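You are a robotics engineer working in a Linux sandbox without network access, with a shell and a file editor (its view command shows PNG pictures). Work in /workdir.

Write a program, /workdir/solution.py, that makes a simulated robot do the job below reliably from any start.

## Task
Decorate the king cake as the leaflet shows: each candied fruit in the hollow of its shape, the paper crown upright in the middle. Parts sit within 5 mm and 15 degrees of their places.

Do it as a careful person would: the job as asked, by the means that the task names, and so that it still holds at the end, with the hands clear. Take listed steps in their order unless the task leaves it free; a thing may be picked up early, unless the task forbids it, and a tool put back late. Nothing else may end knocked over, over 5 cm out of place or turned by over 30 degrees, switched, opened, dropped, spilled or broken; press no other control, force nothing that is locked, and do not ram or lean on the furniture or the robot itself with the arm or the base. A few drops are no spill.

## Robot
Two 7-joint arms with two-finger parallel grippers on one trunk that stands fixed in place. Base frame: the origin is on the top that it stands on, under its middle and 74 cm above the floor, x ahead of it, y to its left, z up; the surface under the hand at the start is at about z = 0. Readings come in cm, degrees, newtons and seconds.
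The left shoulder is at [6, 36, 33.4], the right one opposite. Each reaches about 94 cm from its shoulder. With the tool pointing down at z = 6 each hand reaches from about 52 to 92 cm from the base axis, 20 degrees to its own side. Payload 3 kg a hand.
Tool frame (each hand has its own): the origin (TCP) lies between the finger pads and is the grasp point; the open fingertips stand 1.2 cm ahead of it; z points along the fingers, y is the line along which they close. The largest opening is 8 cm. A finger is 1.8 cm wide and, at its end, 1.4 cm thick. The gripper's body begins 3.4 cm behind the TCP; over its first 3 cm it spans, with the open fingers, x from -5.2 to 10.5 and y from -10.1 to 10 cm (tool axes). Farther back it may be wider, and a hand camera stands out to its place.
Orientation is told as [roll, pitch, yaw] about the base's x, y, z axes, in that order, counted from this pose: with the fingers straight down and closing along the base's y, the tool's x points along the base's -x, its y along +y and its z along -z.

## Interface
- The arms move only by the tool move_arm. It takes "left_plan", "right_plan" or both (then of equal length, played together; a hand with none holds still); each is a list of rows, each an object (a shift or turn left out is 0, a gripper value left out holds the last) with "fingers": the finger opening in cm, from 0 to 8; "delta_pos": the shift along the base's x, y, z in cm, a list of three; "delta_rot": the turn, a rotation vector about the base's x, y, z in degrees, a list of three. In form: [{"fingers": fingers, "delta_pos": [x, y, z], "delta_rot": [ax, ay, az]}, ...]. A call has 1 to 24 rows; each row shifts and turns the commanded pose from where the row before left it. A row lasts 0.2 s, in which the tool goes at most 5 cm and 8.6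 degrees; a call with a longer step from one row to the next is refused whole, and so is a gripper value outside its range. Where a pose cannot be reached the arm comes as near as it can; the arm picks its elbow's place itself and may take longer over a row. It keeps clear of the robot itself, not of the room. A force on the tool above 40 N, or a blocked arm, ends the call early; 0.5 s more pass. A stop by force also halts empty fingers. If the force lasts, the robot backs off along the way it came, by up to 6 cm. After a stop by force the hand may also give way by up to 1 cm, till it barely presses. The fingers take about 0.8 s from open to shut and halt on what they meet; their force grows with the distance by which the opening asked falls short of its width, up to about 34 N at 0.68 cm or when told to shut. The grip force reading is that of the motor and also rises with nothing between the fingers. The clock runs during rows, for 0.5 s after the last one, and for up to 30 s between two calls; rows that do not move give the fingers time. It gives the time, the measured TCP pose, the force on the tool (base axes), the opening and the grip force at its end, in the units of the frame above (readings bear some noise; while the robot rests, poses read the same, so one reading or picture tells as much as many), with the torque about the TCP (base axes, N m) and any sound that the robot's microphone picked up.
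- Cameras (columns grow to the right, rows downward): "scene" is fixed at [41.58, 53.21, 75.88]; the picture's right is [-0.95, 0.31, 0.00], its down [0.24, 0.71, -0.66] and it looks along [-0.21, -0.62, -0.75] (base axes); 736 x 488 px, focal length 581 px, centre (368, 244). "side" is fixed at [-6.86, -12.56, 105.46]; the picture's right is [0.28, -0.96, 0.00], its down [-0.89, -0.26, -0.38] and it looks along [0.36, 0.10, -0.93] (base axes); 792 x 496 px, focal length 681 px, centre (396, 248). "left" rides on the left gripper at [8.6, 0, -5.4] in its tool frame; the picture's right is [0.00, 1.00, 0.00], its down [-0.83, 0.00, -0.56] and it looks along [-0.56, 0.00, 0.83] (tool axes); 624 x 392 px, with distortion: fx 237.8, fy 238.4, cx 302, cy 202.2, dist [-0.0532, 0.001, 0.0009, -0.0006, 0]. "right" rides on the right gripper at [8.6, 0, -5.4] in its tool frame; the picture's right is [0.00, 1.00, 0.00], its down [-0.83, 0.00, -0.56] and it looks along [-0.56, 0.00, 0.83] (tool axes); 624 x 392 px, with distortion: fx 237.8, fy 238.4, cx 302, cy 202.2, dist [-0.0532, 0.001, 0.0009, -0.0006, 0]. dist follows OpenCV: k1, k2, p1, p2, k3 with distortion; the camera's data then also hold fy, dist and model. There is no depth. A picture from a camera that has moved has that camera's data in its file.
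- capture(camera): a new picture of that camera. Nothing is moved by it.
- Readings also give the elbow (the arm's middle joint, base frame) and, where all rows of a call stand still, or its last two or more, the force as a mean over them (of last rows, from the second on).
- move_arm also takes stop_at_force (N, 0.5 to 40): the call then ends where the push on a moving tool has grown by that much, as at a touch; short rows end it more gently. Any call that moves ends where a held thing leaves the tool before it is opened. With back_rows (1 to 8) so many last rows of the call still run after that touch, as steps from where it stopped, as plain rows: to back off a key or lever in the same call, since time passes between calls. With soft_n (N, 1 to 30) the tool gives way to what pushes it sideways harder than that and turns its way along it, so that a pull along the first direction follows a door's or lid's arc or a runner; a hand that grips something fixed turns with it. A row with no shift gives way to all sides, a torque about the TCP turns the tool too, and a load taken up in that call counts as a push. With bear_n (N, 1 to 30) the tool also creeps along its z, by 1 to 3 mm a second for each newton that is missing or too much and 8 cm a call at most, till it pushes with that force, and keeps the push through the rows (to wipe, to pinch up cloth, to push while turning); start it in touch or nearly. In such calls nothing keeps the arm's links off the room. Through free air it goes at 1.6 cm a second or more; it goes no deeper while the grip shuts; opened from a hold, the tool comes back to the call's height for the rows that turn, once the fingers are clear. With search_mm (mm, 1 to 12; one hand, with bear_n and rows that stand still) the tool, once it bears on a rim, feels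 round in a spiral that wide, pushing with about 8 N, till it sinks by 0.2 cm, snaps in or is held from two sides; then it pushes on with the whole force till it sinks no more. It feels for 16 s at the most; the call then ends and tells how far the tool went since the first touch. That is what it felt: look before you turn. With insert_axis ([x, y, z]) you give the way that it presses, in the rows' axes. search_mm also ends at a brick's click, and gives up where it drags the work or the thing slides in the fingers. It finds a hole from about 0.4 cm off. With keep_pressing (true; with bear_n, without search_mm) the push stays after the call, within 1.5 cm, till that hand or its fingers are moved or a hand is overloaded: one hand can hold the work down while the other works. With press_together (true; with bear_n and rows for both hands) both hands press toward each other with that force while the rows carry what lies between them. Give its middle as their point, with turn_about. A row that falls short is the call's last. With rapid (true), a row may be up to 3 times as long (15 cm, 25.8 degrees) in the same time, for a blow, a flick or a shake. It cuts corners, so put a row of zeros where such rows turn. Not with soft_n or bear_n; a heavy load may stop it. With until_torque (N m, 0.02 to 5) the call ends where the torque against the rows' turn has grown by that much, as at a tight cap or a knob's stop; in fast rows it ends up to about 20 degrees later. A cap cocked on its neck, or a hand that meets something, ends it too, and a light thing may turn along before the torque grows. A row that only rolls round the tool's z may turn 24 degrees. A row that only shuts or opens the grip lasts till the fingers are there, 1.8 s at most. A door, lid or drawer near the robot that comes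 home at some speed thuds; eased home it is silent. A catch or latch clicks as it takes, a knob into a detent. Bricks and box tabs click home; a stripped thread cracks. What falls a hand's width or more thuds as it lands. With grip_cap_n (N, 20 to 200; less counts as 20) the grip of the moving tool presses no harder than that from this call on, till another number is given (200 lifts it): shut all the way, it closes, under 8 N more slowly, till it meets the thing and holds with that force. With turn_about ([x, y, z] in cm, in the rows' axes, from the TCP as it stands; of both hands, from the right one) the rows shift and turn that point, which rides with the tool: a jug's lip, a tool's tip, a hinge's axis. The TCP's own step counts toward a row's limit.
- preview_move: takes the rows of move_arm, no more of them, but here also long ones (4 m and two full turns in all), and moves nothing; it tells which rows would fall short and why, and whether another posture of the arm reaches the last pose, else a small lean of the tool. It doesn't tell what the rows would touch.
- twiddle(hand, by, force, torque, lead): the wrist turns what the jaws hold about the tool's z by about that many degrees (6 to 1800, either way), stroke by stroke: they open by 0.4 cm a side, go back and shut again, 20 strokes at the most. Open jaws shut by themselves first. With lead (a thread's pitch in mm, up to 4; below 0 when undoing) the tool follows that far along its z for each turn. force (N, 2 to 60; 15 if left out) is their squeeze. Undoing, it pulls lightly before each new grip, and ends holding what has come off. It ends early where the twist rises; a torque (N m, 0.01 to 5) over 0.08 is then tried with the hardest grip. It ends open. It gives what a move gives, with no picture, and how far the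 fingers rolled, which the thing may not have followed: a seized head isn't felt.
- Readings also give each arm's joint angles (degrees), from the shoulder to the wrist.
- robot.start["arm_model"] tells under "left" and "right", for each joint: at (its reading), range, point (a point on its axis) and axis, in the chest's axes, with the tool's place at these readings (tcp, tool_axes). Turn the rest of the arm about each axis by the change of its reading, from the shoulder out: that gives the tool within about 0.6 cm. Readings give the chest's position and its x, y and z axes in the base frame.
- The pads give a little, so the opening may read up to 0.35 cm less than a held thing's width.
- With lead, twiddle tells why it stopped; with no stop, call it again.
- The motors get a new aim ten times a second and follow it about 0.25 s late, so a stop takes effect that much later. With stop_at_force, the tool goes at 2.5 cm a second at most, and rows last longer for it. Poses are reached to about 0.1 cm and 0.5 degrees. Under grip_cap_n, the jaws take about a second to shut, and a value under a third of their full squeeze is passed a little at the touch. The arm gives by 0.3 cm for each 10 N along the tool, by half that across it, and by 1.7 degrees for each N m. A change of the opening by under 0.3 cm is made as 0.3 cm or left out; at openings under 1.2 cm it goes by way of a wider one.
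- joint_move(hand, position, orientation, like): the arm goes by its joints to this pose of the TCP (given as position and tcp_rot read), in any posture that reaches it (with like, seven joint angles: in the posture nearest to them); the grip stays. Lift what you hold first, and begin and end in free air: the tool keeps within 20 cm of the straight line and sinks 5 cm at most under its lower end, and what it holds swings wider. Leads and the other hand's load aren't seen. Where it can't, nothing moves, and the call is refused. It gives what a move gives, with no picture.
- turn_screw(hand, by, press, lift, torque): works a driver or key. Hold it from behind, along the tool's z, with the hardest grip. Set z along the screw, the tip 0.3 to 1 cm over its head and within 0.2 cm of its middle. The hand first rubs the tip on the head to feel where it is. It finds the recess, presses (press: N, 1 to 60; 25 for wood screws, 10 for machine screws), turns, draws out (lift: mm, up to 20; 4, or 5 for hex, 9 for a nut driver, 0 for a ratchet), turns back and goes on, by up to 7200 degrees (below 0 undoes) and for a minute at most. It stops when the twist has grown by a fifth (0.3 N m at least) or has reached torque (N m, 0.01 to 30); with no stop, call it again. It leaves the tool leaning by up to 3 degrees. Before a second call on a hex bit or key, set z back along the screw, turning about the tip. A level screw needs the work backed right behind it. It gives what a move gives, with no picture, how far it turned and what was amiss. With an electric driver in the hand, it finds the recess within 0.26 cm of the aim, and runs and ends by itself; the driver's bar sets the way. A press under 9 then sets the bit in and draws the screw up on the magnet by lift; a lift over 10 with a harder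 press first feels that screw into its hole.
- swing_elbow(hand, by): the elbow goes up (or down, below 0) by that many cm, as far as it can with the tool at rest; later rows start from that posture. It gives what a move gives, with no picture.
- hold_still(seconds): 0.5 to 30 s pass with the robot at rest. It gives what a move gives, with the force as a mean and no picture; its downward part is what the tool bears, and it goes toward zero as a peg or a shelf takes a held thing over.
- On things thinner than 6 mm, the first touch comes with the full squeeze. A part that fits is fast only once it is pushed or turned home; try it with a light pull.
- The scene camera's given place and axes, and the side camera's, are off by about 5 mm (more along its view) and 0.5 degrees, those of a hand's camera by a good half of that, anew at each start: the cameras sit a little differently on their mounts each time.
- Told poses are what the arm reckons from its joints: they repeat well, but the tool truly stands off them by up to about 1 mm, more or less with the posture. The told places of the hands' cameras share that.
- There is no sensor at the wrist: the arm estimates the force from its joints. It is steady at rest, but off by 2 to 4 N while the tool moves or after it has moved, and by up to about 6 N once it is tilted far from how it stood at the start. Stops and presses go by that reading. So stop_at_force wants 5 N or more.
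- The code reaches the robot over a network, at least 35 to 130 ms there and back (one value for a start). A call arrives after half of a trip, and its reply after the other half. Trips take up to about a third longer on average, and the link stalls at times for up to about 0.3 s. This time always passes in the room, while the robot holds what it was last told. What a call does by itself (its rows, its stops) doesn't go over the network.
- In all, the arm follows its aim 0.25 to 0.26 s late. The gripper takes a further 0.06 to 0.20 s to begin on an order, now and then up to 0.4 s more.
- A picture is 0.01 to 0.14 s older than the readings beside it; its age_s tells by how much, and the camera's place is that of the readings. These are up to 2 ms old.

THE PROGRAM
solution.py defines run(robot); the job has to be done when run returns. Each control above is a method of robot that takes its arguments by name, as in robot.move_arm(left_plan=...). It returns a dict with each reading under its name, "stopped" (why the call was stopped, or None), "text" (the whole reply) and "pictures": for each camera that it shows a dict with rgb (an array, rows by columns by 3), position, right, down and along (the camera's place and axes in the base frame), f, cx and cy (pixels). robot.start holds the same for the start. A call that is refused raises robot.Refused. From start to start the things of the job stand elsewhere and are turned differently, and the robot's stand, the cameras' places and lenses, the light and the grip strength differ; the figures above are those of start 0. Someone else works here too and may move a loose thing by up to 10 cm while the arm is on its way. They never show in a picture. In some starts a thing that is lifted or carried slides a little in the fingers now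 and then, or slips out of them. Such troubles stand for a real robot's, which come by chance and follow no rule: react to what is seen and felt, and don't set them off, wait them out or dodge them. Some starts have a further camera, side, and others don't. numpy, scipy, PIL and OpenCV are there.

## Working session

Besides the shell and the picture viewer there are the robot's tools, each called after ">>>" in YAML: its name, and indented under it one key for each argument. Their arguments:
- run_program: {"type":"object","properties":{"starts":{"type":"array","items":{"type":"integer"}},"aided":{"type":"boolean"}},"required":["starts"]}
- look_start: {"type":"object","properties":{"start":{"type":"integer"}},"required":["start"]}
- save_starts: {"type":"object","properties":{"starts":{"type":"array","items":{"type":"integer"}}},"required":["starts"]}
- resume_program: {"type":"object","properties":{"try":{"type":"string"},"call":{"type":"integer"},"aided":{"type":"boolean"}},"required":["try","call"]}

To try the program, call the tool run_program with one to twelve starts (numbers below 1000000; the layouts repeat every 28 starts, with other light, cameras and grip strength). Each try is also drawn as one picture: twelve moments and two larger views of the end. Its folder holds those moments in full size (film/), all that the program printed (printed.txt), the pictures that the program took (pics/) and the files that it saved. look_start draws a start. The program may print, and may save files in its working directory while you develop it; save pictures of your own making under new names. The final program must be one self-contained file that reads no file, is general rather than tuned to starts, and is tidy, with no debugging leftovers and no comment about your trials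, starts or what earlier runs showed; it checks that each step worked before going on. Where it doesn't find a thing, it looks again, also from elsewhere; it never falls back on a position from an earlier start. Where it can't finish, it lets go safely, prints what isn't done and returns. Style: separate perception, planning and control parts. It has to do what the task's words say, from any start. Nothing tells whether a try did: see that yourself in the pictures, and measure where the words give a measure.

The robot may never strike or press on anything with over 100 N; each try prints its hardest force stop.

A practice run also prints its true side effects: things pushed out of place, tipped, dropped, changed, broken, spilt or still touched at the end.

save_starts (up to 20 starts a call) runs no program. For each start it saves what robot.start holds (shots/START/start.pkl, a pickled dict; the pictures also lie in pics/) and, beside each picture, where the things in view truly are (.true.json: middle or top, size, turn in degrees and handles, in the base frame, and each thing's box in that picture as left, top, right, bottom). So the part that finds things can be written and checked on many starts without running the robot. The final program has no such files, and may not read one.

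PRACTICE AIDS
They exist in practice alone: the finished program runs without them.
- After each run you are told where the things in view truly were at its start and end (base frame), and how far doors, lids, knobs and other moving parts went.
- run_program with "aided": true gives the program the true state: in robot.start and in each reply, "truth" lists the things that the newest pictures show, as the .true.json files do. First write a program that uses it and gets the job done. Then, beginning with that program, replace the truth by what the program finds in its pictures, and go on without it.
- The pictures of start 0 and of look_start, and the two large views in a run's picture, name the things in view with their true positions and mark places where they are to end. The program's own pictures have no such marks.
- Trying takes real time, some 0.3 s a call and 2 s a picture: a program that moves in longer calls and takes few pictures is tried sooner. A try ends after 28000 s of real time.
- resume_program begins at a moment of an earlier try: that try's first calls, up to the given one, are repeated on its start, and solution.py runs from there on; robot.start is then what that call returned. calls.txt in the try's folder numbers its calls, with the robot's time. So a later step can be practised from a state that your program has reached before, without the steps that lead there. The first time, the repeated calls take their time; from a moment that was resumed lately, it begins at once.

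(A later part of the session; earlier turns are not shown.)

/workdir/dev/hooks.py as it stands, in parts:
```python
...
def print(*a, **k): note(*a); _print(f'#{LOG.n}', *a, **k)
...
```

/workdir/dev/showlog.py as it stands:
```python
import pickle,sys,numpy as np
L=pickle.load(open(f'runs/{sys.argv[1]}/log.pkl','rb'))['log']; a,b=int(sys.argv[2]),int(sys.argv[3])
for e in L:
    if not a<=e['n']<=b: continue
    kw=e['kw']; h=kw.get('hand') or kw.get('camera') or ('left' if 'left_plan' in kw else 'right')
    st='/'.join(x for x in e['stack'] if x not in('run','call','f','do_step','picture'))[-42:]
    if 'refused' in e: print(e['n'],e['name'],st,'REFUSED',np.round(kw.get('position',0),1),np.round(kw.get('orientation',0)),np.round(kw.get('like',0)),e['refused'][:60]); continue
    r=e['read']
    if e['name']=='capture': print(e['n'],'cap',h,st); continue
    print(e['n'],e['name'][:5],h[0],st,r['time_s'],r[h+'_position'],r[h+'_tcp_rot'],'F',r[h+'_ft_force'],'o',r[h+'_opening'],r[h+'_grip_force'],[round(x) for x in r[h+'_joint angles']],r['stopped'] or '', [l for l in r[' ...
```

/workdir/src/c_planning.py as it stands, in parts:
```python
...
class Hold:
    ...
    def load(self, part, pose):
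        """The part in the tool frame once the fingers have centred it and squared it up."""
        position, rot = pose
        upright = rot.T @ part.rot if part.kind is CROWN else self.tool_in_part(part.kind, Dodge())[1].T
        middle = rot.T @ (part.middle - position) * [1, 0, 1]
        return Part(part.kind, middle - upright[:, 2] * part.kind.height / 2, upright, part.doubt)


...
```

```bash
cd /workdir && cat src/b_perception.py
```

```text
# ======================================================================================
# Perception
# ======================================================================================

WOOD = Colour((22, 38), (0.32, 0.68), (25, 300))
BARE_WOOD = Colour((28, 44), (0.25, 0.7), (25, 300))        # to tell it from brown things that stand on it
WHITE = Colour((-200, 200), (-1, 0.28), (70, 300))
CRUMB = Colour((31, 58), (0.28, 0.8))
CRUST = Colour((6, 32), (0.56, 2))
COLOURS_ON_CAKE = {ORANGE: Colour((11, 34), (0.76, 2)),     # to tell it from the crumb
                   CROWN: Colour((28, 52), (0.36, 2))}      # its thin wall, from above against the plate
PALE_GOLD = Colour((24, 56), (0.27, 2))                     # the crown where it mirrors a dish
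WOOD_TINT = np.array([0.26, 0.0, -0.43])    # logarithms of red, green and blue over green, under white light
DARK_LEVEL = 12.0       # added to pixel values so that their logarithms stay calm in the dark
MOUNT_SPREAD = np.array([0.3, 0.3, 0.4, 0.006, 0.006, 0.006])
TABLE_SPAN = ((-10, 90), (-130, 100))
LEVEL_WAYS = np.eye(3)[:2]
COARSE_BLUR, FINE_BLUR = 1.6, 0.8
CLEAR_OUTLINE, FAINT_OUTLINE = 0.33, 0.24


class View:
    """A picture with its camera's pose and lens. The correction of the pose is shared and may change."""

    def __init__(self, picture, camera, correction, gains):
        self.camera, self.correction = camera, correction
        self.told_position = np.array(picture["position"], float)
        self.told_axes = np.column_stack([picture["right"], picture["down"], picture["along"]])
        self.focal = np.array([picture["f"], picture.get("fy", picture["f"])])
        self.centre = np.array([picture["cx"], picture["cy"]]) - 0.5    # counted from the first pixel's middle
        self.distortion = np.array(picture.get("dist", np.zeros(5)), float)
        self.logs = {0: np.log(np.float32(picture["rgb"] * gains) + DARK_LEVEL)}
        self.clear = np.pad(np.ones(np.array(picture["rgb"].shape[:2]) - 6, np.uint8), 3)

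    @property
    def position(self):
        return self.told_position + self.told_axes @ self.correction[:3]

    @property
    def axes(self):
        return self.told_axes @ Rotation.from_rotvec(self.correction[3:]).as_matrix()

    def project(self, points):
        local = (points - self.position) @ self.axes
        flat = local[..., :2] / np.maximum(local[..., 2:], 0.4 * np.linalg.norm(local, axis=-1, keepdims=True))
        k1, k2, p1, p2, k3 = self.distortion
        square = np.sum(flat ** 2, -1, keepdims=True).clip(None, 4)
        bent = flat * (1 + square * (k1 + square * (k2 + square * k3)) + 2 * flat @ [[p2], [p1]]) + square * [p2, p1]
        return np.where(local[..., 2:] > 0, self.centre + self.focal * bent, -1e3)

    def point_at(self, pixel, level):
        """Where the pixel's ray meets a height."""
        flat = cv2.undistortPoints(((pixel - self.centre) / self.focal).reshape(1, 1, 2), np.eye(3), self.distortion)
        ray = self.axes @ np.append(flat, 1)
        return self.position + ray * (level - self.position[2]) / min(ray[2], -1e-3)

    def scale_at(self, point):
        """Pixels to the cm."""
        return self.focal[0] / max((point - self.position) @ self.axes[:, 2], 1.0)

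    def slant_at(self, point):
        ray = self.position - point
        return np.arccos(ray[2] / np.linalg.norm(ray))

    def blurred(self, blur):
        if blur not in self.logs:
            self.logs[blur] = cv2.GaussianBlur(self.logs[0], (0, 0), blur)
        return self.logs[blur]

    def sample(self, pixels, blur=0.8):
        """Logarithms of the colours at a table of pixels."""
        return cv2.remap(self.blurred(blur), np.float32(pixels), None, cv2.INTER_LINEAR)

    def shows(self, pixels):
        return mask_at(self.clear, pixels)

    def mask_of(self, bodies, margin=0):
        """The pixels that convex bodies cover, each given by points."""
        mask = np.zeros_like(self.clear)
        for body in bodies:
            pixels = self.project(body)
            pixels = pixels[pixels[:, 0] != -1e3]
            if len(pixels):
                cv2.fillConvexPoly(mask, cv2.convexHull(np.int32(np.round(pixels * 16))), 1, shift=4)
        return cv2.dilate(mask, np.ones((2 * margin + 1,) * 2, np.uint8))


def colours(logs):
    return np.exp(logs) - np.float32(DARK_LEVEL)


def mask_at(mask, pixels):
    column, row = np.moveaxis(np.clip(np.round(pixels), 0, np.array(mask.shape[::-1]) - 1).astype(int), -1, 0)
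    return mask[row, column] > 0


def finger_bodies(opening):
    """The pad and the shank of each finger, in the tool frame."""
    def section(z, inner, outer, half_width):
        return [(x, opening / 2 + y, z) for x in (-half_width, half_width) for y in (inner, outer)]
    pad = section(FINGERTIP, 0, 1.4, FINGER_HALF_WIDTH) + section(-0.7, 0, 1.5, FINGER_HALF_WIDTH)
    shank = section(-0.4, 0.7, 1.6, FINGER_HALF_WIDTH) + section(-3.4, 1.3, 3.4, 1.2)
    return [np.array(body) * [1, side, 1] for body in (pad, shank) for side in (-1, 1)]


# ---- patterns of colour, seen from above -------------------------------------------------

def grid(xs, ys, level=0.0):
    return np.stack(np.meshgrid(xs, ys, [level], indexing="ij"), -1)[:, :, 0]


def from_above(views, points, colour):
    """How well each point of a grid has the colour, as a mean over the views that show it."""
    total, count = 0.0, 0
    for view in views:
        pixels = view.project(points)
        shown = view.shows(pixels)
        total, count = total + shown * colour.match(colours(view.sample(pixels))), count + shown
    return np.float32(total / np.maximum(count, 1))


@dataclass(frozen=True)
class Pattern:
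    """How a flat thing looks: regions(points in its frame) gives each colour's share of the points."""
    regions: callable
    level: float
    radius: float

    def scores(self, views, xs, ys, yaws):
        """How well it fits at each yaw and place, from -1 to 1."""
        step = xs[1] - xs[0]
        pad = int(self.radius / step) + 1
        around = grid(*[np.arange(-pad, pad + 1) * step] * 2)
        points = grid(*[axis[0] + np.arange(-pad, len(axis) + pad) * step for axis in (xs, ys)], self.level)
        evidence, scores = {}, np.zeros((len(yaws), len(xs), len(ys)))
        for score, yaw in zip(scores, yaws):
            regions = {colour: share / share.sum() for colour, share in self.regions(around @ turn_z(yaw)).items()}
            for colour, share in regions.items():
                if colour not in evidence:
                    evidence[colour] = from_above(views, points, colour)
                kernel = share - (sum(regions.values()) - share) / (len(regions) - 1)
                score += cv2.filter2D(evidence[colour], -1, kernel)[pad:-pad, pad:-pad] / len(regions)
        return scores

    def find(self, views, span, yaws, step, apart_from=()):
        """Its best pose within a span of x and y, not on the given flats, and the score there."""
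        for _ in range(2):
            xs, ys = (np.arange(low, high + step, step) for low, high in span)
            scores = self.scores(views, xs, ys, yaws)
            for flat in apart_from:
                scores[:, np.linalg.norm(grid(xs, ys)[..., :2] - flat.xy, axis=2) < self.radius] = -1
            turn, row, column = np.unravel_index(scores.argmax(), scores.shape)
            best = Flat(np.array([xs[row], ys[column]]), yaws[turn])
            span, step = best.xy[:, None] + [-1.5 * step, 1.5 * step], step / 3
            yaws = best.yaw + np.linspace(-0.75, 0.75, 7) * (yaws[1] - yaws[0])
        return best, scores.max()


def ramp(depth):
    """The share of a grid's cell that lies within an edge, at that depth from it."""
    return np.clip(depth / 0.4 + 0.5, 0, 1)


def dish_regions(points):
    over = np.abs(points[..., :2]) - np.array(DISH_SIZE) / 2 + 2
    outside = np.linalg.norm(np.maximum(over, 0), axis=-1) + np.minimum(over.max(-1), 0) - 2
    return {WHITE: ramp(-outside) * ramp(outside + 2.5), WOOD: ramp(outside) * ramp(2 - outside)}


def leaflet_regions(points):
    behind, within = points[..., 0], LEAFLET_WIDTH / 2 - np.abs(points[..., 1])
    sheet = ramp(behind) * ramp(within)
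    near = ramp(behind + 2) * ramp(1.5 - behind) * ramp(within + 4)
    return {WHITE: sheet * near, WOOD: (1 - sheet) * near}


def cake_regions(points):
    hollows = 0
    for seat in cake_seats(Flat(np.zeros(2), 0.0))[:-1]:
        length, width, squareness = seat.kind.hollow
        local = ((points - seat.foot) @ seat.rot)[..., :2] / [length / 2, width / 2]
        hollows = hollows + ramp((1 - np.linalg.norm(local, squareness, axis=-1)) * width / 2)
    ring = ramp(CAKE_HALF_WIDTH - 0.8 - np.abs(np.linalg.norm(points, axis=-1) - HOLLOW_RING))
    return {CRUMB: hollows, CRUST: ring * (1 - hollows)}


DISH_PATTERN = Pattern(dish_regions, DISH_RIM - 0.2, 15.5)
LEAFLET_PATTERN = Pattern(leaflet_regions, 0.0, LEAFLET_WIDTH / 2 + 5)
CAKE_PATTERN = Pattern(cake_regions, HOLLOW_RIM, HOLLOW_RING + CAKE_HALF_WIDTH)


# ---- outlines ----------------------------------------------------------------------------

@dataclass
class Outline:
    """Points of a thing that lie on its outline in a view, with the outward normals in the picture."""
    view: View
    colour: Colour
    points: np.ndarray
    normals: np.ndarray
    share: float            # how much of the whole outline they stand for
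    decoy: Colour = None    # edges against this colour may belong to something else

    @classmethod
    def of(cls, view, pieces, colour, count=48):
        """The outline of a body of convex pieces, as far as the picture shows it."""
        points, normals = [], []
        for piece in pieces:
            pixels = view.project(piece)
            loop = cv2.convexHull(np.float32(pixels), returnPoints=False)[:, 0]
            loop = np.append(loop, loop[0])
            sides = np.diff(pixels[loop], axis=0)
            run = np.append(0, np.cumsum(np.linalg.norm(sides, axis=1) + 1e-6))
            stations = np.linspace(0, run[-1], 2 * max(count // len(pieces), 10) + 1)[1::2]
            points.append(np.column_stack([np.interp(stations, run, axis) for axis in piece[loop].T]))
            normals.append((sides[:, ::-1] * [1, -1] / np.diff(run)[:, None])[np.searchsorted(run, stations) - 1])
        points, normals = np.vstack(points), np.vstack(normals)
        whole = cls(view, colour, points, normals, 1.0)
        if len(pieces) > 1:
            whole = replace(whole.only(~mask_at(view.mask_of(pieces), view.project(points) + 2 * normals)), share=1.0)
        return whole.only(view.shows(view.project(whole.points) + whole.normals))

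    def only(self, keep):
        return replace(self, points=self.points[keep], normals=self.normals[keep],
                       share=self.share * keep.sum() / max(len(keep), 1))

    def scores(self, shifts, blur):
        """For each shift, how clearly an edge with the thing's colour on its inner side runs along it."""
        if len(self.points) < 4:
            return np.zeros(len(shifts))
        pixels, step = self.view.project(self.points + shifts[:, None]), 1.3 * blur * self.normals
        deep, inner, outer, far = (self.view.sample(pixels + times * step, blur) for times in (-2, -1, 1, 2))
        jump = inner - outer
        contrast = np.linalg.norm(jump - 0.5 * jump.mean(-1, keepdims=True), axis=-1)
        belongs = self.colour.may_match(colours(deep))
        if self.decoy:
            belongs = belongs * (1 - self.decoy.match(colours(far)))
        return np.mean(belongs * contrast / (contrast + 0.25), axis=1)

    def best_shift(self, directions, reach, blur, stiffness=0.0):
        """The shift within reach along the directions that fits best, and its score."""
        steps = np.linspace(-reach, reach, 2 * int(reach * self.view.scale_at(self.points.mean(0)) / blur + 1.5) + 1)
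        shifts = np.stack(np.meshgrid(*[steps] * len(directions)), -1).reshape(-1, len(directions)) @ directions
        scores = self.scores(shifts, blur)
        best = np.argmax(scores - stiffness * np.sum(shifts ** 2, 1))
        return shifts[best], scores[best]


def hollow_rim(seat):
    rim = oval(*seat.kind.hollow)
    return seat.foot + (rim + (HOLLOW_RIM - HOLLOW_FLOOR - 0.04 * rim[:, :1] ** 2) * UP) @ seat.rot.T


def cake_hull(cake):
    outer = 2 * (HOLLOW_RING + CAKE_HALF_WIDTH)
    return cake.to_base(layered(outer, outer, [(0, 1), (3.5, 1), (5, 0.9), (CAKE_TOP, 0.75)]))


def dish_floor(dish):
    return dish.to_base(oval(DISH_SIZE[0] - 2, DISH_SIZE[1] - 2, 8) + DISH_FLOOR * UP)


def leaflet_hull(leaflet):
    top = LEAFLET_HEIGHT * np.array([np.tan(LEAFLET_LEAN), 0, 1])
    return leaflet.to_base([share * top + [0, y, 0] for share in np.linspace(0, 1, 6)
                            for y in np.linspace(-0.52, 0.52, 9) * LEAFLET_WIDTH])


# ---- the scene ---------------------------------------------------------------------------

class Perception:
    """Keeps the scene up to date from pictures."""

    def __init__(self, scene, start):
        self.scene = scene
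        self.corrections = {camera: np.zeros(6) for camera in start["pictures"]}
        self.casts = {camera: [] for camera in start["pictures"]}
        self.sightings = []     # view, point in the cake's frame and pixel, for the hand cameras' calibration

    def view(self, picture, camera, reply):
        view = View(picture, camera, self.corrections[camera], self.white_balance(picture["rgb"], camera))
        if camera in HANDS:
            position, rot = tool_pose(reply, camera)
            fingers = [position + body @ rot.T for body in finger_bodies(reply[f"{camera}_opening"])]
            view.clear[view.mask_of(fingers) > 0] = 0
            view.clear[int(0.945 * len(view.clear)):] = 0
        return view

    def white_balance(self, rgb, camera):
        """Gains that undo the camera's colour cast, judged by the wood in its pictures so far."""
        rgb = cv2.resize(np.float32(rgb), None, fx=0.125, fy=0.125, interpolation=cv2.INTER_AREA)
        wood = rgb[(WOOD.match(rgb) > 0.3) & (rgb.max(-1) < 245) & (rgb.min(-1) > 20)]
        if len(wood) > 0.15 * rgb[..., 0].size:
            self.casts[camera].append(np.median(np.log(wood / wood[:, 1:2]), 0) - WOOD_TINT)
        return np.exp(-np.median(self.casts[camera] or [np.zeros(3)], 0))

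    # ---- the table ----

    def map_table(self, views):
        """Finds the leaflet, the dishes and the table's edges in the hands' views."""
        views = [view for view in views if view.camera in HANDS]
        if self.scene.cake:
            self.find_leaflet(views)
            self.find_dishes(views)
        self.find_edges(views)

    def find_edges(self, views):
        """The table reaches as far as its top has been seen."""
        xs, ys = (np.arange(low, high, 1.0) for low, high in TABLE_SPAN)
        wood = from_above(views, grid(xs, ys), WOOD) > 0.7
        labels, count = ndimage.label(ndimage.binary_opening(wood, np.ones((4, 4))))
        rows, columns = np.nonzero((labels > 0) & (np.bincount(labels.ravel())[labels] > 150))
        if not count or not len(rows):
            return
        self.scene.far_edge, self.scene.right_edge = xs[rows.max()], ys[columns.min()]
        if self.scene.dishes:
            beside = max(dish.to_base(oval(*DISH_SIZE, 8))[:, 1].max() for dish in self.scene.dishes)
            lane = xs[(xs > CLUTTER_FRONT + 2) & (xs < self.scene.cake.xy[0] + PLATE_RADIUS - 2)]
            bare = from_above(views, grid(lane, ys), BARE_WOOD) > 0.7
            taken = ndimage.binary_opening(~bare & (ys > beside + 1), np.ones((4, 4))).any(0)
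            self.scene.left_edge = ys[taken].min(initial=ys[-1]) - 1

    def find_leaflet(self, views):
        x, y = self.scene.cake.xy
        leaflet, score = LEAFLET_PATTERN.find(views, ((x + 5, x + 35), (y - 25, y + 25)),
                                              np.radians(np.arange(-30, 31, 3)), 0.6)
        if score > 0.35:
            self.scene.leaflets = [leaflet]

    def find_dishes(self, views):
        x, y = self.scene.cake.xy
        self.scene.dishes = []
        while len(self.scene.dishes) < 2:
            dish, score = DISH_PATTERN.find(views, ((x - 22, x + 22), (y - 50, y + 50)),
                                            np.radians(np.arange(0, 180, 6)), 0.6, self.scene.dishes)
            if score < 0.5:
                break
            self.scene.dishes.append(dish)

    def follow_dishes(self, view):
        """Finds those dishes anew that the view shows."""
        for dish in self.scene.dishes:
            if view.slant_at(np.append(dish.xy, 0)) < np.radians(35):
                others = [other for other in self.scene.dishes if other is not dish]
                seen, score = DISH_PATTERN.find([view], dish.xy[:, None] + [-12, 12],
                                                np.radians(np.arange(0, 180, 6)), 0.6, others)
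                if score > 0.5 and np.abs(seen.to_base(oval(*DISH_SIZE)) - dish.to_base(oval(*DISH_SIZE))).max() > 1:
                    dish.xy, dish.yaw = seen.xy, seen.yaw

    # ---- the cake ----

    def find_cake(self, views, near=None):
        """Looks for the ring of hollows, all over the table or near a place."""
        span, yaws = TABLE_SPAN, np.radians(np.arange(-60, 60, 4))
        if near:
            span, yaws = near.xy[:, None] + [-13, 13], near.yaw + yaws / (2 if self.landmark_parts() else 1)
        cake, score = CAKE_PATTERN.find(views, span, yaws, 0.4 if near else 0.6)
        if score > 0.2:
            self.scene.put_cake(cake)
        return score > 0.2

    def landmark_parts(self):
        return [part for part in self.scene.parts if self.scene.is_on_cake(part.foot)]

    def sight_cake(self, view, reach):
        """The empty hollows and the fruits that are in plain view: where each is expected, its shift, its score."""
        fruits = [part for part in self.landmark_parts() if part.kind is not CROWN]
        marks = [(part.middle, self.outline_of(view, part)) for part in fruits]
        marks += [(hollow_rim(seat).mean(0), Outline.of(view, [hollow_rim(seat)], CRUMB))
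                  for seat in self.scene.seats[:-1] if all(part.misfit(seat)[0] > 2.5 for part in fruits)]
        found = []
        for point, outline in marks:
            if outline.share > 0.7 and view.slant_at(point) < np.radians(55):
                shift, _ = outline.best_shift(LEVEL_WAYS, reach, COARSE_BLUR)
                more, score = replace(outline, points=outline.points + shift).best_shift(LEVEL_WAYS, 0.2, FINE_BLUR)
                found.append((point, shift + more, score))
        return found

    def fit_cake(self, view, calibrate):
        """Refines the cake's pose. To calibrate, it fits the hand cameras' mounts too, to all such views."""
        cake = self.scene.cake
        fresh = [(view, cake.to_local(point), view.project(point + shift))
                 for point, shift, score in self.sight_cake(view, 1.0) if score > FAINT_OUTLINE]
        if len(fresh) < 6:
            return False
        self.sightings = self.sightings + [fresh] if calibrate else []
        groups = [(group[0][0], np.array([s[1] for s in group]), np.array([s[2] for s in group]))
                  for group in self.sightings or [fresh]]
        mounts = [self.corrections[hand] for hand in HANDS if calibrate]

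        def misses(values):
            for mount, correction in zip(mounts, values[3:].reshape(-1, 6)):
                mount[:] = correction * MOUNT_SPREAD
            pose = Flat(values[:2], values[2])
            return np.concatenate([(seen.project(pose.to_base(points)) - pixels).ravel()
                                   for seen, points, pixels in groups] + [values[3:]])

        first = np.concatenate([cake.xy, [cake.yaw], *(mount / MOUNT_SPREAD for mount in mounts)])
        best = least_squares(misses, first, loss="soft_l1").x
        self.scene.put_cake(Flat(best[:2], best[2]))
        return np.median(np.abs(misses(best))) < 1.5

    def cake_has_moved(self, view):
        marks = self.sight_cake(view, 0.6)
        steady = [score > FAINT_OUTLINE and np.linalg.norm(shift) < 0.35 for _, shift, score in marks]
        return len(marks) >= 3 and np.mean(steady) < 0.3

    # ---- the parts ----

    def colour_of(self, part):
        if self.scene.rests_on_cake(part):
            return COLOURS_ON_CAKE.get(part.kind, part.kind.colour)
        return PALE_GOLD if part.kind is CROWN and self.scene.dish_under(part.foot) else part.kind.colour

    def outline_of(self, view, part):
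        """The part's outline without what the cake hides of it."""
        outline = Outline.of(view, part.pieces(), self.colour_of(part), 96 if part.kind is CROWN else 48)
        rays, hidden = view.position - outline.points, np.zeros(len(outline.points), bool)
        for level, half_width in ((HOLLOW_RIM, CAKE_HALF_WIDTH - 1.2), (3.2, CAKE_HALF_WIDTH)):
            way = rays * np.maximum(level - outline.points[:, 2:], 0) / rays[:, 2:]
            from_middle = np.linalg.norm((outline.points + way)[:, :2] - self.scene.cake.xy, axis=1)
            hidden |= (np.linalg.norm(way[:, :2], axis=1) > 0.4) & (np.abs(from_middle - HOLLOW_RING) < half_width)
        by_sugar = part.kind is ORANGE and self.scene.rests_on_cake(part)
        return replace(outline.only(~hidden), decoy=WHITE if by_sugar else None)

    def fit_part(self, view, part, reach, turn, ways=LEVEL_WAYS, stiffness=0.0):
        """The part, shifted and turned to where its outline fits best, and the score there."""
        coarse_turns = np.linspace(-1, 1, 2 * int(turn / 0.2 + 0.5) + 1) * min(turn, part.kind.period / 2)
        stages = ((reach, COARSE_BLUR, coarse_turns, stiffness),
                  (0.2, FINE_BLUR, np.linspace(-0.12, 0.12, 7), stiffness))
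        for reach, blur, turns, stiffness in stages:
            tries = []
            for angle in turns if part.kind.period and len(turns) > 1 else [0.0]:
                turned = replace(part, rot=part.rot @ turn_z(angle))
                outline = self.outline_of(view, turned)
                if outline.share > 0.25:
                    shift, score = outline.best_shift(ways, reach, blur, stiffness)
                    tries.append((replace(turned, foot=turned.foot + shift), score))
            if not tries:
                return part, 0.0
            part, score = max(tries, key=lambda fit: fit[1])
        return part, score

    @staticmethod
    def doubt(view, part):
        return 0.03 + 0.004 * np.linalg.norm(view.position - part.middle) / np.cos(view.slant_at(part.middle)) ** 2

    def measure(self, view, part, reach=0.8, turn=0.4):
        """Fits the part near where it is known to be and blends the result in. False if it is not there."""
        seen, score = self.fit_part(view, part, reach, turn)
        if score < FAINT_OUTLINE or not self.is_there(view, seen):
            return False
        old, new = min(part.doubt, 10) + 0.05, self.doubt(view, seen)
        weight = 1.0 if seen.misfit(part)[0] > 2 * (old + new) else old ** 2 / (old ** 2 + new ** 2)
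        part.foot = part.foot + weight * (seen.foot - part.foot)
        part.rot = Rotation.from_rotvec(weight * turns_between(part.rot, seen.rot)).as_matrix() @ part.rot
        part.doubt = new * np.sqrt(weight)
        return True

    def colour_share(self, view, part):
        """How much of the part's place in the picture has its colour or is too dark to tell."""
        rgb = colours(view.blurred(FINE_BLUR)[view.mask_of(part.pieces()) & view.clear > 0])[None]
        if not rgb.size:
            return 1.0
        return self.colour_of(part).may_match(rgb).mean()

    def is_there(self, view, part):
        return self.colour_share(view, part) > 0.3

    def is_in_sight(self, view, part):
        return (np.linalg.norm(view.position - part.middle) < 50 and view.slant_at(part.middle) < np.radians(58)
                and self.outline_of(view, part).share > 0.65)

    def spot_parts(self, view, but=None):
        """Measures the loose parts in sight anew, forgets those that are gone and adds new ones."""
        parts = self.scene.parts
        missed = [part for part in parts if part is not but and not self.scene.is_on_cake(part.foot)
                  and self.is_in_sight(view, part) and not self.measure(view, part, 0.6, 0.2)]
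        covered = [cake_hull(self.scene.cake), *map(leaflet_hull, self.scene.leaflets)]
        free = view.clear & ~view.mask_of(covered + [part.points() for part in parts if part not in missed], 3)
        fresh = self.new_parts(view, CROWN, free)      # first, since its wall can pass for an orange
        free = free & ~view.mask_of([part.points() for part in missed + fresh if part.kind is CROWN], 3)
        fresh += [part for kind in FRUITS for part in self.new_parts(view, kind, free)]
        for part in missed:
            if self.colour_share(view, part) < 0.2 or any(
                    other.kind is part.kind and other.misfit(part)[0] < part.kind.length for other in fresh):
                parts.remove(part)
        parts += [part for part in fresh
                  if all(other.misfit(part)[0] > 0.8 * part.kind.width for other in parts if other.kind is part.kind)]

    def new_parts(self, view, kind, free):
        """Parts of the kind among the blobs of its colour in the free pixels."""
        rgb = colours(view.blurred(FINE_BLUR))
        coloured = kind.colour.match(rgb) > 0.5
        if kind is CROWN:
            coloured = coloured | (PALE_GOLD.match(rgb) > 0.5) & view.mask_of(map(dish_floor, self.scene.dishes))
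        mask = cv2.morphologyEx(coloured & free, cv2.MORPH_CLOSE, np.ones((5 if kind is CROWN else 3,) * 2, np.uint8))
        found = []
        for blob in cv2.findContours(mask, cv2.RETR_EXTERNAL, cv2.CHAIN_APPROX_SIMPLE)[0]:
            moments = cv2.moments(cv2.convexHull(blob))
            if moments["m00"] < 25:
                continue
            guess = self.part_at(view, kind, np.array([moments["m10"], moments["m01"]]) / moments["m00"])
            size = cv2.contourArea(cv2.convexHull(np.float32(view.project(guess.points()))))
            if not (0.3 < moments["m00"] / size < 2.5 and self.scene.is_on_table(guess.foot)
                    and self.is_in_sight(view, guess)):
                continue
            part, score = self.fit_part(view, guess, 0.3 * kind.length, np.pi / 2)
            rivals = [other for other in self.scene.parts + found if other.kind is not kind]
            if (self.stands_out(view, part, score, coloured) and not self.scene.is_on_cake(part.foot)
                    and all(other.misfit(part)[0] > 1.2 for other in rivals + found)):
                found.append(replace(part, doubt=self.doubt(view, part)))
        return found

    def stands_out(self, view, part, score, coloured):
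        """Whether the outline is clear, and the colour fills it and, round a fruit, does not go on beyond it."""
        outline = self.outline_of(view, part)
        if score < CLEAR_OUTLINE or outline.share < 0.25:
            return False
        beyond = view.project(outline.points) + 4 * outline.normals
        spill = 0.0 if part.kind is CROWN else mask_at(coloured, beyond).mean()
        fill = coloured[view.mask_of(part.pieces()) & view.clear > 0].mean()
        return score - 0.6 * spill > CLEAR_OUTLINE and fill > 0.3 and self.colour_share(view, part) > 0.45

    def part_at(self, view, kind, pixel):
        level = 0.0
        for _ in range(2):
            middle = view.point_at(pixel, level + kind.height / 2)
            level = self.scene.level_under(middle)
        return Part(kind, middle - kind.height / 2 * UP, np.eye(3))

    def measure_held(self, view, pose, load):
        """The held part's pose in the tool frame, or None if it is not between the fingers."""
        position, rot = pose
        expected = Part(load.kind, position + rot @ load.foot, rot @ load.rot)
        across = np.cross(rot[:, 1], expected.middle - view.position)
        part, score = self.fit_part(view, expected, 1.0, 0.0, [across / np.linalg.norm(across)], stiffness=0.1)
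        if score < FAINT_OUTLINE or not self.is_there(view, part):
            return None
        if part.misfit(expected)[0] < 0.15:
            return load
        return Part(load.kind, rot.T @ (part.foot - position), rot.T @ part.rot)
```

```bash
cd /workdir && python3 dev/showlog.py 062_start225 268 325 | cut -c1-200; python3 - <<'E'
import pickle,glob
for r in sorted(glob.glob('runs/062_*')):
    L=pickle.load(open(r+'/log.pkl','rb'))['log']
    out=[]
    for e in L:
        if e['name']=='move_arm' and 'nip' in e['stack'] and 'read' in e:
            kw=e['kw']; h='left' if 'left_plan' in kw else 'right'
            a=kw[h+'_plan'][0]['fingers']
            if a>4: out.append((e['n'],a,e['read'][h+'_opening'],e['read'][h+'_grip_force']))
    print(r,out)
E
```

```text
268 joint l ick_up/park/travel/swing/joint_move/arrive 362.4 [47.37, 51.07, 35.97] [-0.1, 0.0, -70.1] F [-0.1, -2.0, 0.1] o 3.4 0.0 [-19, -20, -1, 135, 0, 64, -90]  
269 move_ r e/fill_seats/carry_out/pick_up/set_fingers 363.7 [37.2, -53.98, 35.96] [0.1, 0.0, -120.2] F [-0.6, 1.2, 0.6] o 6.86 0.0 [-31, -35, 1, 148, 0, 67, 90]  
270 joint r out/pick_up/travel/swing/joint_move/arrive 366.6 [40.02, -49.44, 12.83] [-0.3, -0.1, -21.6] F [-0.5, -0.9, 0.2] o 6.86 0.1 [-19, -6, -3, 163, -2, 23, 1]  
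271 cap right te/fill_seats/carry_out/pick_up/sight/look
272 move_ r _seats/carry_out/pick_up/move/arrive/drive 368.5 [40.07, -49.51, 5.76] [-0.3, -0.1, -23.2] F [-0.3, 1.0, 0.5] o 6.86 0.1 [-19, 10, -2, 161, 1, 9, 1]  
273 cap right te/fill_seats/carry_out/pick_up/sight/look
274 move_ r _seats/carry_out/pick_up/move/arrive/drive 370.7 [39.94, -49.44, 3.93] [-0.3, -0.1, -22.2] F [0.7, 1.0, 1.2] o 6.86 0.0 [-20, 14, -2, 160, 1, 5, 0]  
275 cap right decorate/fill_seats/carry_out/pick_up/look
276 move_ r ry_out/pick_up/grip_gently/nip/set_fingers 371.9 [39.92, -49.42, 3.9] [-0.3, -0.1, -22.2] F [0.8, 0.7, 1.2] o 5.67 0.2 [-20, 14, -2, 160, 1, 5, 0]  
277 move_ r ry_out/pick_up/grip_gently/nip/set_fingers 373.0 [39.92, -49.42, 3.93] [-0.2, -0.1, -22.2] F [0.9, 1.1, 0.7] o 5.05 15.0 [-20, 14, -1, 160, 1, 5, 0] stopped in row 1 (right hand): the held
278 move_ r _seats/carry_out/pick_up/move/arrive/drive 374.6 [39.88, -49.41, 12.87] [-0.2, -0.1, -22.2] F [-0.6, -0.3, 1.3] o 5.51 0.0 [-19, -6, -3, 163, -1, 23, 2]  
279 cap right decorate/fill_seats/carry_out/pick_up/look
280 hold_ r ts/carry_out/pick_up/check_load/is_holding 376.1 [39.89, -49.4, 12.84] [-0.2, -0.1, -22.2] F [-0.7, -0.2, 1.3] o 5.51 0.0 [-19, -6, -3, 163, -1, 23, 2]  
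281 joint r t/look_from/travel/swing/joint_move/arrive 377.9 [43.34, -49.29, 17.57] [0.1, 23.7, 0.0] F [0.7, -1.9, 0.2] o 5.51 0.0 [-16, 1, -1, 140, -8, 62, -12]  
282 cap right s/search/look_round/look_at/look_from/look
283 move_ r e/fill_seats/carry_out/pick_up/set_fingers 381.3 [43.36, -49.31, 17.57] [0.0, 23.6, -0.1] F [0.6, -2.0, 0.3] o 6.91 0.1 [-16, 1, -1, 140, -8, 62, -12]  
284 joint r out/pick_up/travel/swing/joint_move/arrive 383.1 [39.93, -49.52, 12.8] [0.1, 0.0, -16.9] F [0.5, 1.0, 1.1] o 6.91 0.0 [-18, -6, -4, 163, -1, 23, -4]  
285 cap right te/fill_seats/carry_out/pick_up/sight/look
286 move_ r _seats/carry_out/pick_up/move/arrive/drive 385.0 [39.97, -49.49, 5.67] [0.1, 0.2, -21.2] F [-0.7, 0.1, 1.4] o 6.91 0.2 [-19, 10, -2, 161, 3, 9, -3]  
287 cap right te/fill_seats/carry_out/pick_up/sight/look
288 move_ r _seats/carry_out/pick_up/move/arrive/drive 387.3 [39.9, -49.45, 3.84] [0.1, 0.2, -19.9] F [-0.4, 0.9, 2.7] o 6.91 0.2 [-22, 14, 0, 160, 0, 6, -2]  
289 cap right decorate/fill_seats/carry_out/pick_up/look
290 move_ r ry_out/pick_up/grip_gently/nip/set_fingers 388.5 [39.91, -49.45, 3.86] [0.1, 0.1, -19.9] F [-0.5, 1.0, 2.6] o 5.62 0.1 [-22, 14, 0, 160, 0, 6, -2]  
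291 move_ r ry_out/pick_up/grip_gently/nip/set_fingers 389.5 [39.91, -49.44, 3.88] [0.1, 0.2, -19.9] F [-0.4, 1.0, 2.8] o 5.02 15.4 [-22, 14, 0, 160, 0, 6, -2] stopped in row 1 (right hand): the held 
292 move_ r _seats/carry_out/pick_up/move/arrive/drive 391.2 [39.91, -49.41, 12.79] [0.0, 0.1, -19.9] F [0.9, -0.6, 0.5] o 5.45 2.3 [-22, -6, 0, 163, 0, 23, -2]  
293 cap right decorate/fill_seats/carry_out/pick_up/look
294 joint r er/set_down/travel/swing/joint_move/arrive 394.1 [33.71, -7.98, 12.83] [-0.3, -0.2, 45.2] F [1.3, 0.9, 0.9] o 5.45 2.2 [25, -2, 21, 158, 1, 24, 0]  
295 cap right s/carry_out/deliver/set_down/aim_load/look
296 move_ r rry_out/deliver/set_down/move/arrive/drive 395.9 [33.72, -8.0, 7.03] [-0.2, -0.1, 45.2] F [-0.9, 0.8, 0.5] o 5.45 2.8 [26, 10, 16, 156, -13, 14, 10]  
297 cap right s/carry_out/deliver/set_down/aim_load/look
298 move_ r rry_out/deliver/set_down/move/arrive/drive 397.4 [33.75, -8.0, 5.82] [-0.2, -0.2, 45.2] F [0.1, 0.7, 1.6] o 5.45 2.3 [28, 13, 14, 156, -16, 12, 12]  
299 move_ r ats/carry_out/deliver/set_down/set_fingers 398.4 [33.74, -8.01, 5.82] [-0.2, -0.2, 45.2] F [0.1, 0.6, 1.5] o 5.94 0.1 [28, 13, 14, 156, -16, 12, 12]  
300 move_ r rry_out/deliver/set_down/move/arrive/drive 400.3 [33.69, -8.07, 13.81] [-0.2, -0.2, 45.2] F [-0.5, 1.1, -0.2] o 5.94 0.1 [24, -4, 22, 158, 3, 26, -2]  
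301 cap right fill_seats/carry_out/deliver/set_down/look
302 joint r k_from/park/travel/swing/joint_move/arrive 403.5 [37.19, -53.97, 36.05] [0.1, -0.2, -120.0] F [-0.3, -0.1, 0.1] o 5.94 0.2 [-32, -35, 2, 148, 1, 67, 89]  
303 joint l t/look_from/travel/swing/joint_move/arrive 405.4 [53.87, 19.44, 33.23] [-8.1, 8.6, -65.6] F [0.8, 0.5, -0.2] o 3.4 0.2 [15, 0, 4, 117, -1, 75, -46]  
304 joint l t/look_from/travel/swing/joint_move/arrive 407.5 [35.44, -11.24, 21.13] [0.1, 23.6, -60.0] F [0.8, 0.2, -0.6] o 3.4 0.0 [57, 23, 2, 103, -1, 78, -1]  
305 cap left inspect/follow_cake/look_at/look_from/look
306 joint l park/travel/swing/joint_move/arrive 409.8 [53.92, 19.58, 33.25] [-7.9, 8.7, -65.5] F [0.1, -0.9, -1.1] o 3.4 0.0 [24, 0, -4, 116, -1, 75, -45]  
307 joint l park/travel/swing/joint_move/arrive 411.8 [47.32, 51.09, 36.02] [0.0, -0.2, -70.0] F [0.6, -1.7, 0.2] o 3.4 0.1 [-20, -20, 0, 136, 0, 64, -90]  
runs/062_start224 [(270, 5.65, 5.62, 0.1), (271, 5.42, 5.38, 1.8)]
runs/062_start225 [(276, 5.65, 5.67, 0.2), (277, 5.47, 5.05, 15.0), (290, 5.65, 5.62, 0.1), (291, 5.42, 5.02, 15.4)]
runs/062_start226 [(267, 5.65, 5.68, 0.0), (268, 5.48, 5.4, 0.4), (270, 5.5, 5.49, 0.0), (271, 5.29, 5.26, 2.3)]
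runs/062_start228 [(265, 5.65, 5.65, 0.1), (266, 5.45, 5.38, 1.6)]
runs/062_start229 [(265, 5.65, 5.59, 0.2), (266, 5.39, 5.41, 2.2)]
runs/062_start230 [(286, 5.65, 5.68, 0.2), (287, 5.48, 5.47, 2.4)]
runs/062_start231 [(262, 5.65, 5.65, 0.0), (263, 5.45, 5.44, 2.3)]
runs/062_start243 [(267, 5.65, 5.65, 0.1), (268, 5.45, 5.42, 3.3), (288, 5.65, 5.71, 0.0), (289, 5.51, 5.42, 0.9), (291, 5.5, 5.51, 0.1), (292, 5.31, 5.31, 3.2)]
runs/062_start244 [(284, 5.65, 5.68, 0.1), (285, 5.48, 5.68, 0.1), (287, 5.5, 5.44, 0.1), (288, 5.24, 5.28, 3.0)]
runs/062_start245 [(264, 5.65, 5.64, 0.0), (265, 5.44, 5.39, 1.4)]
```

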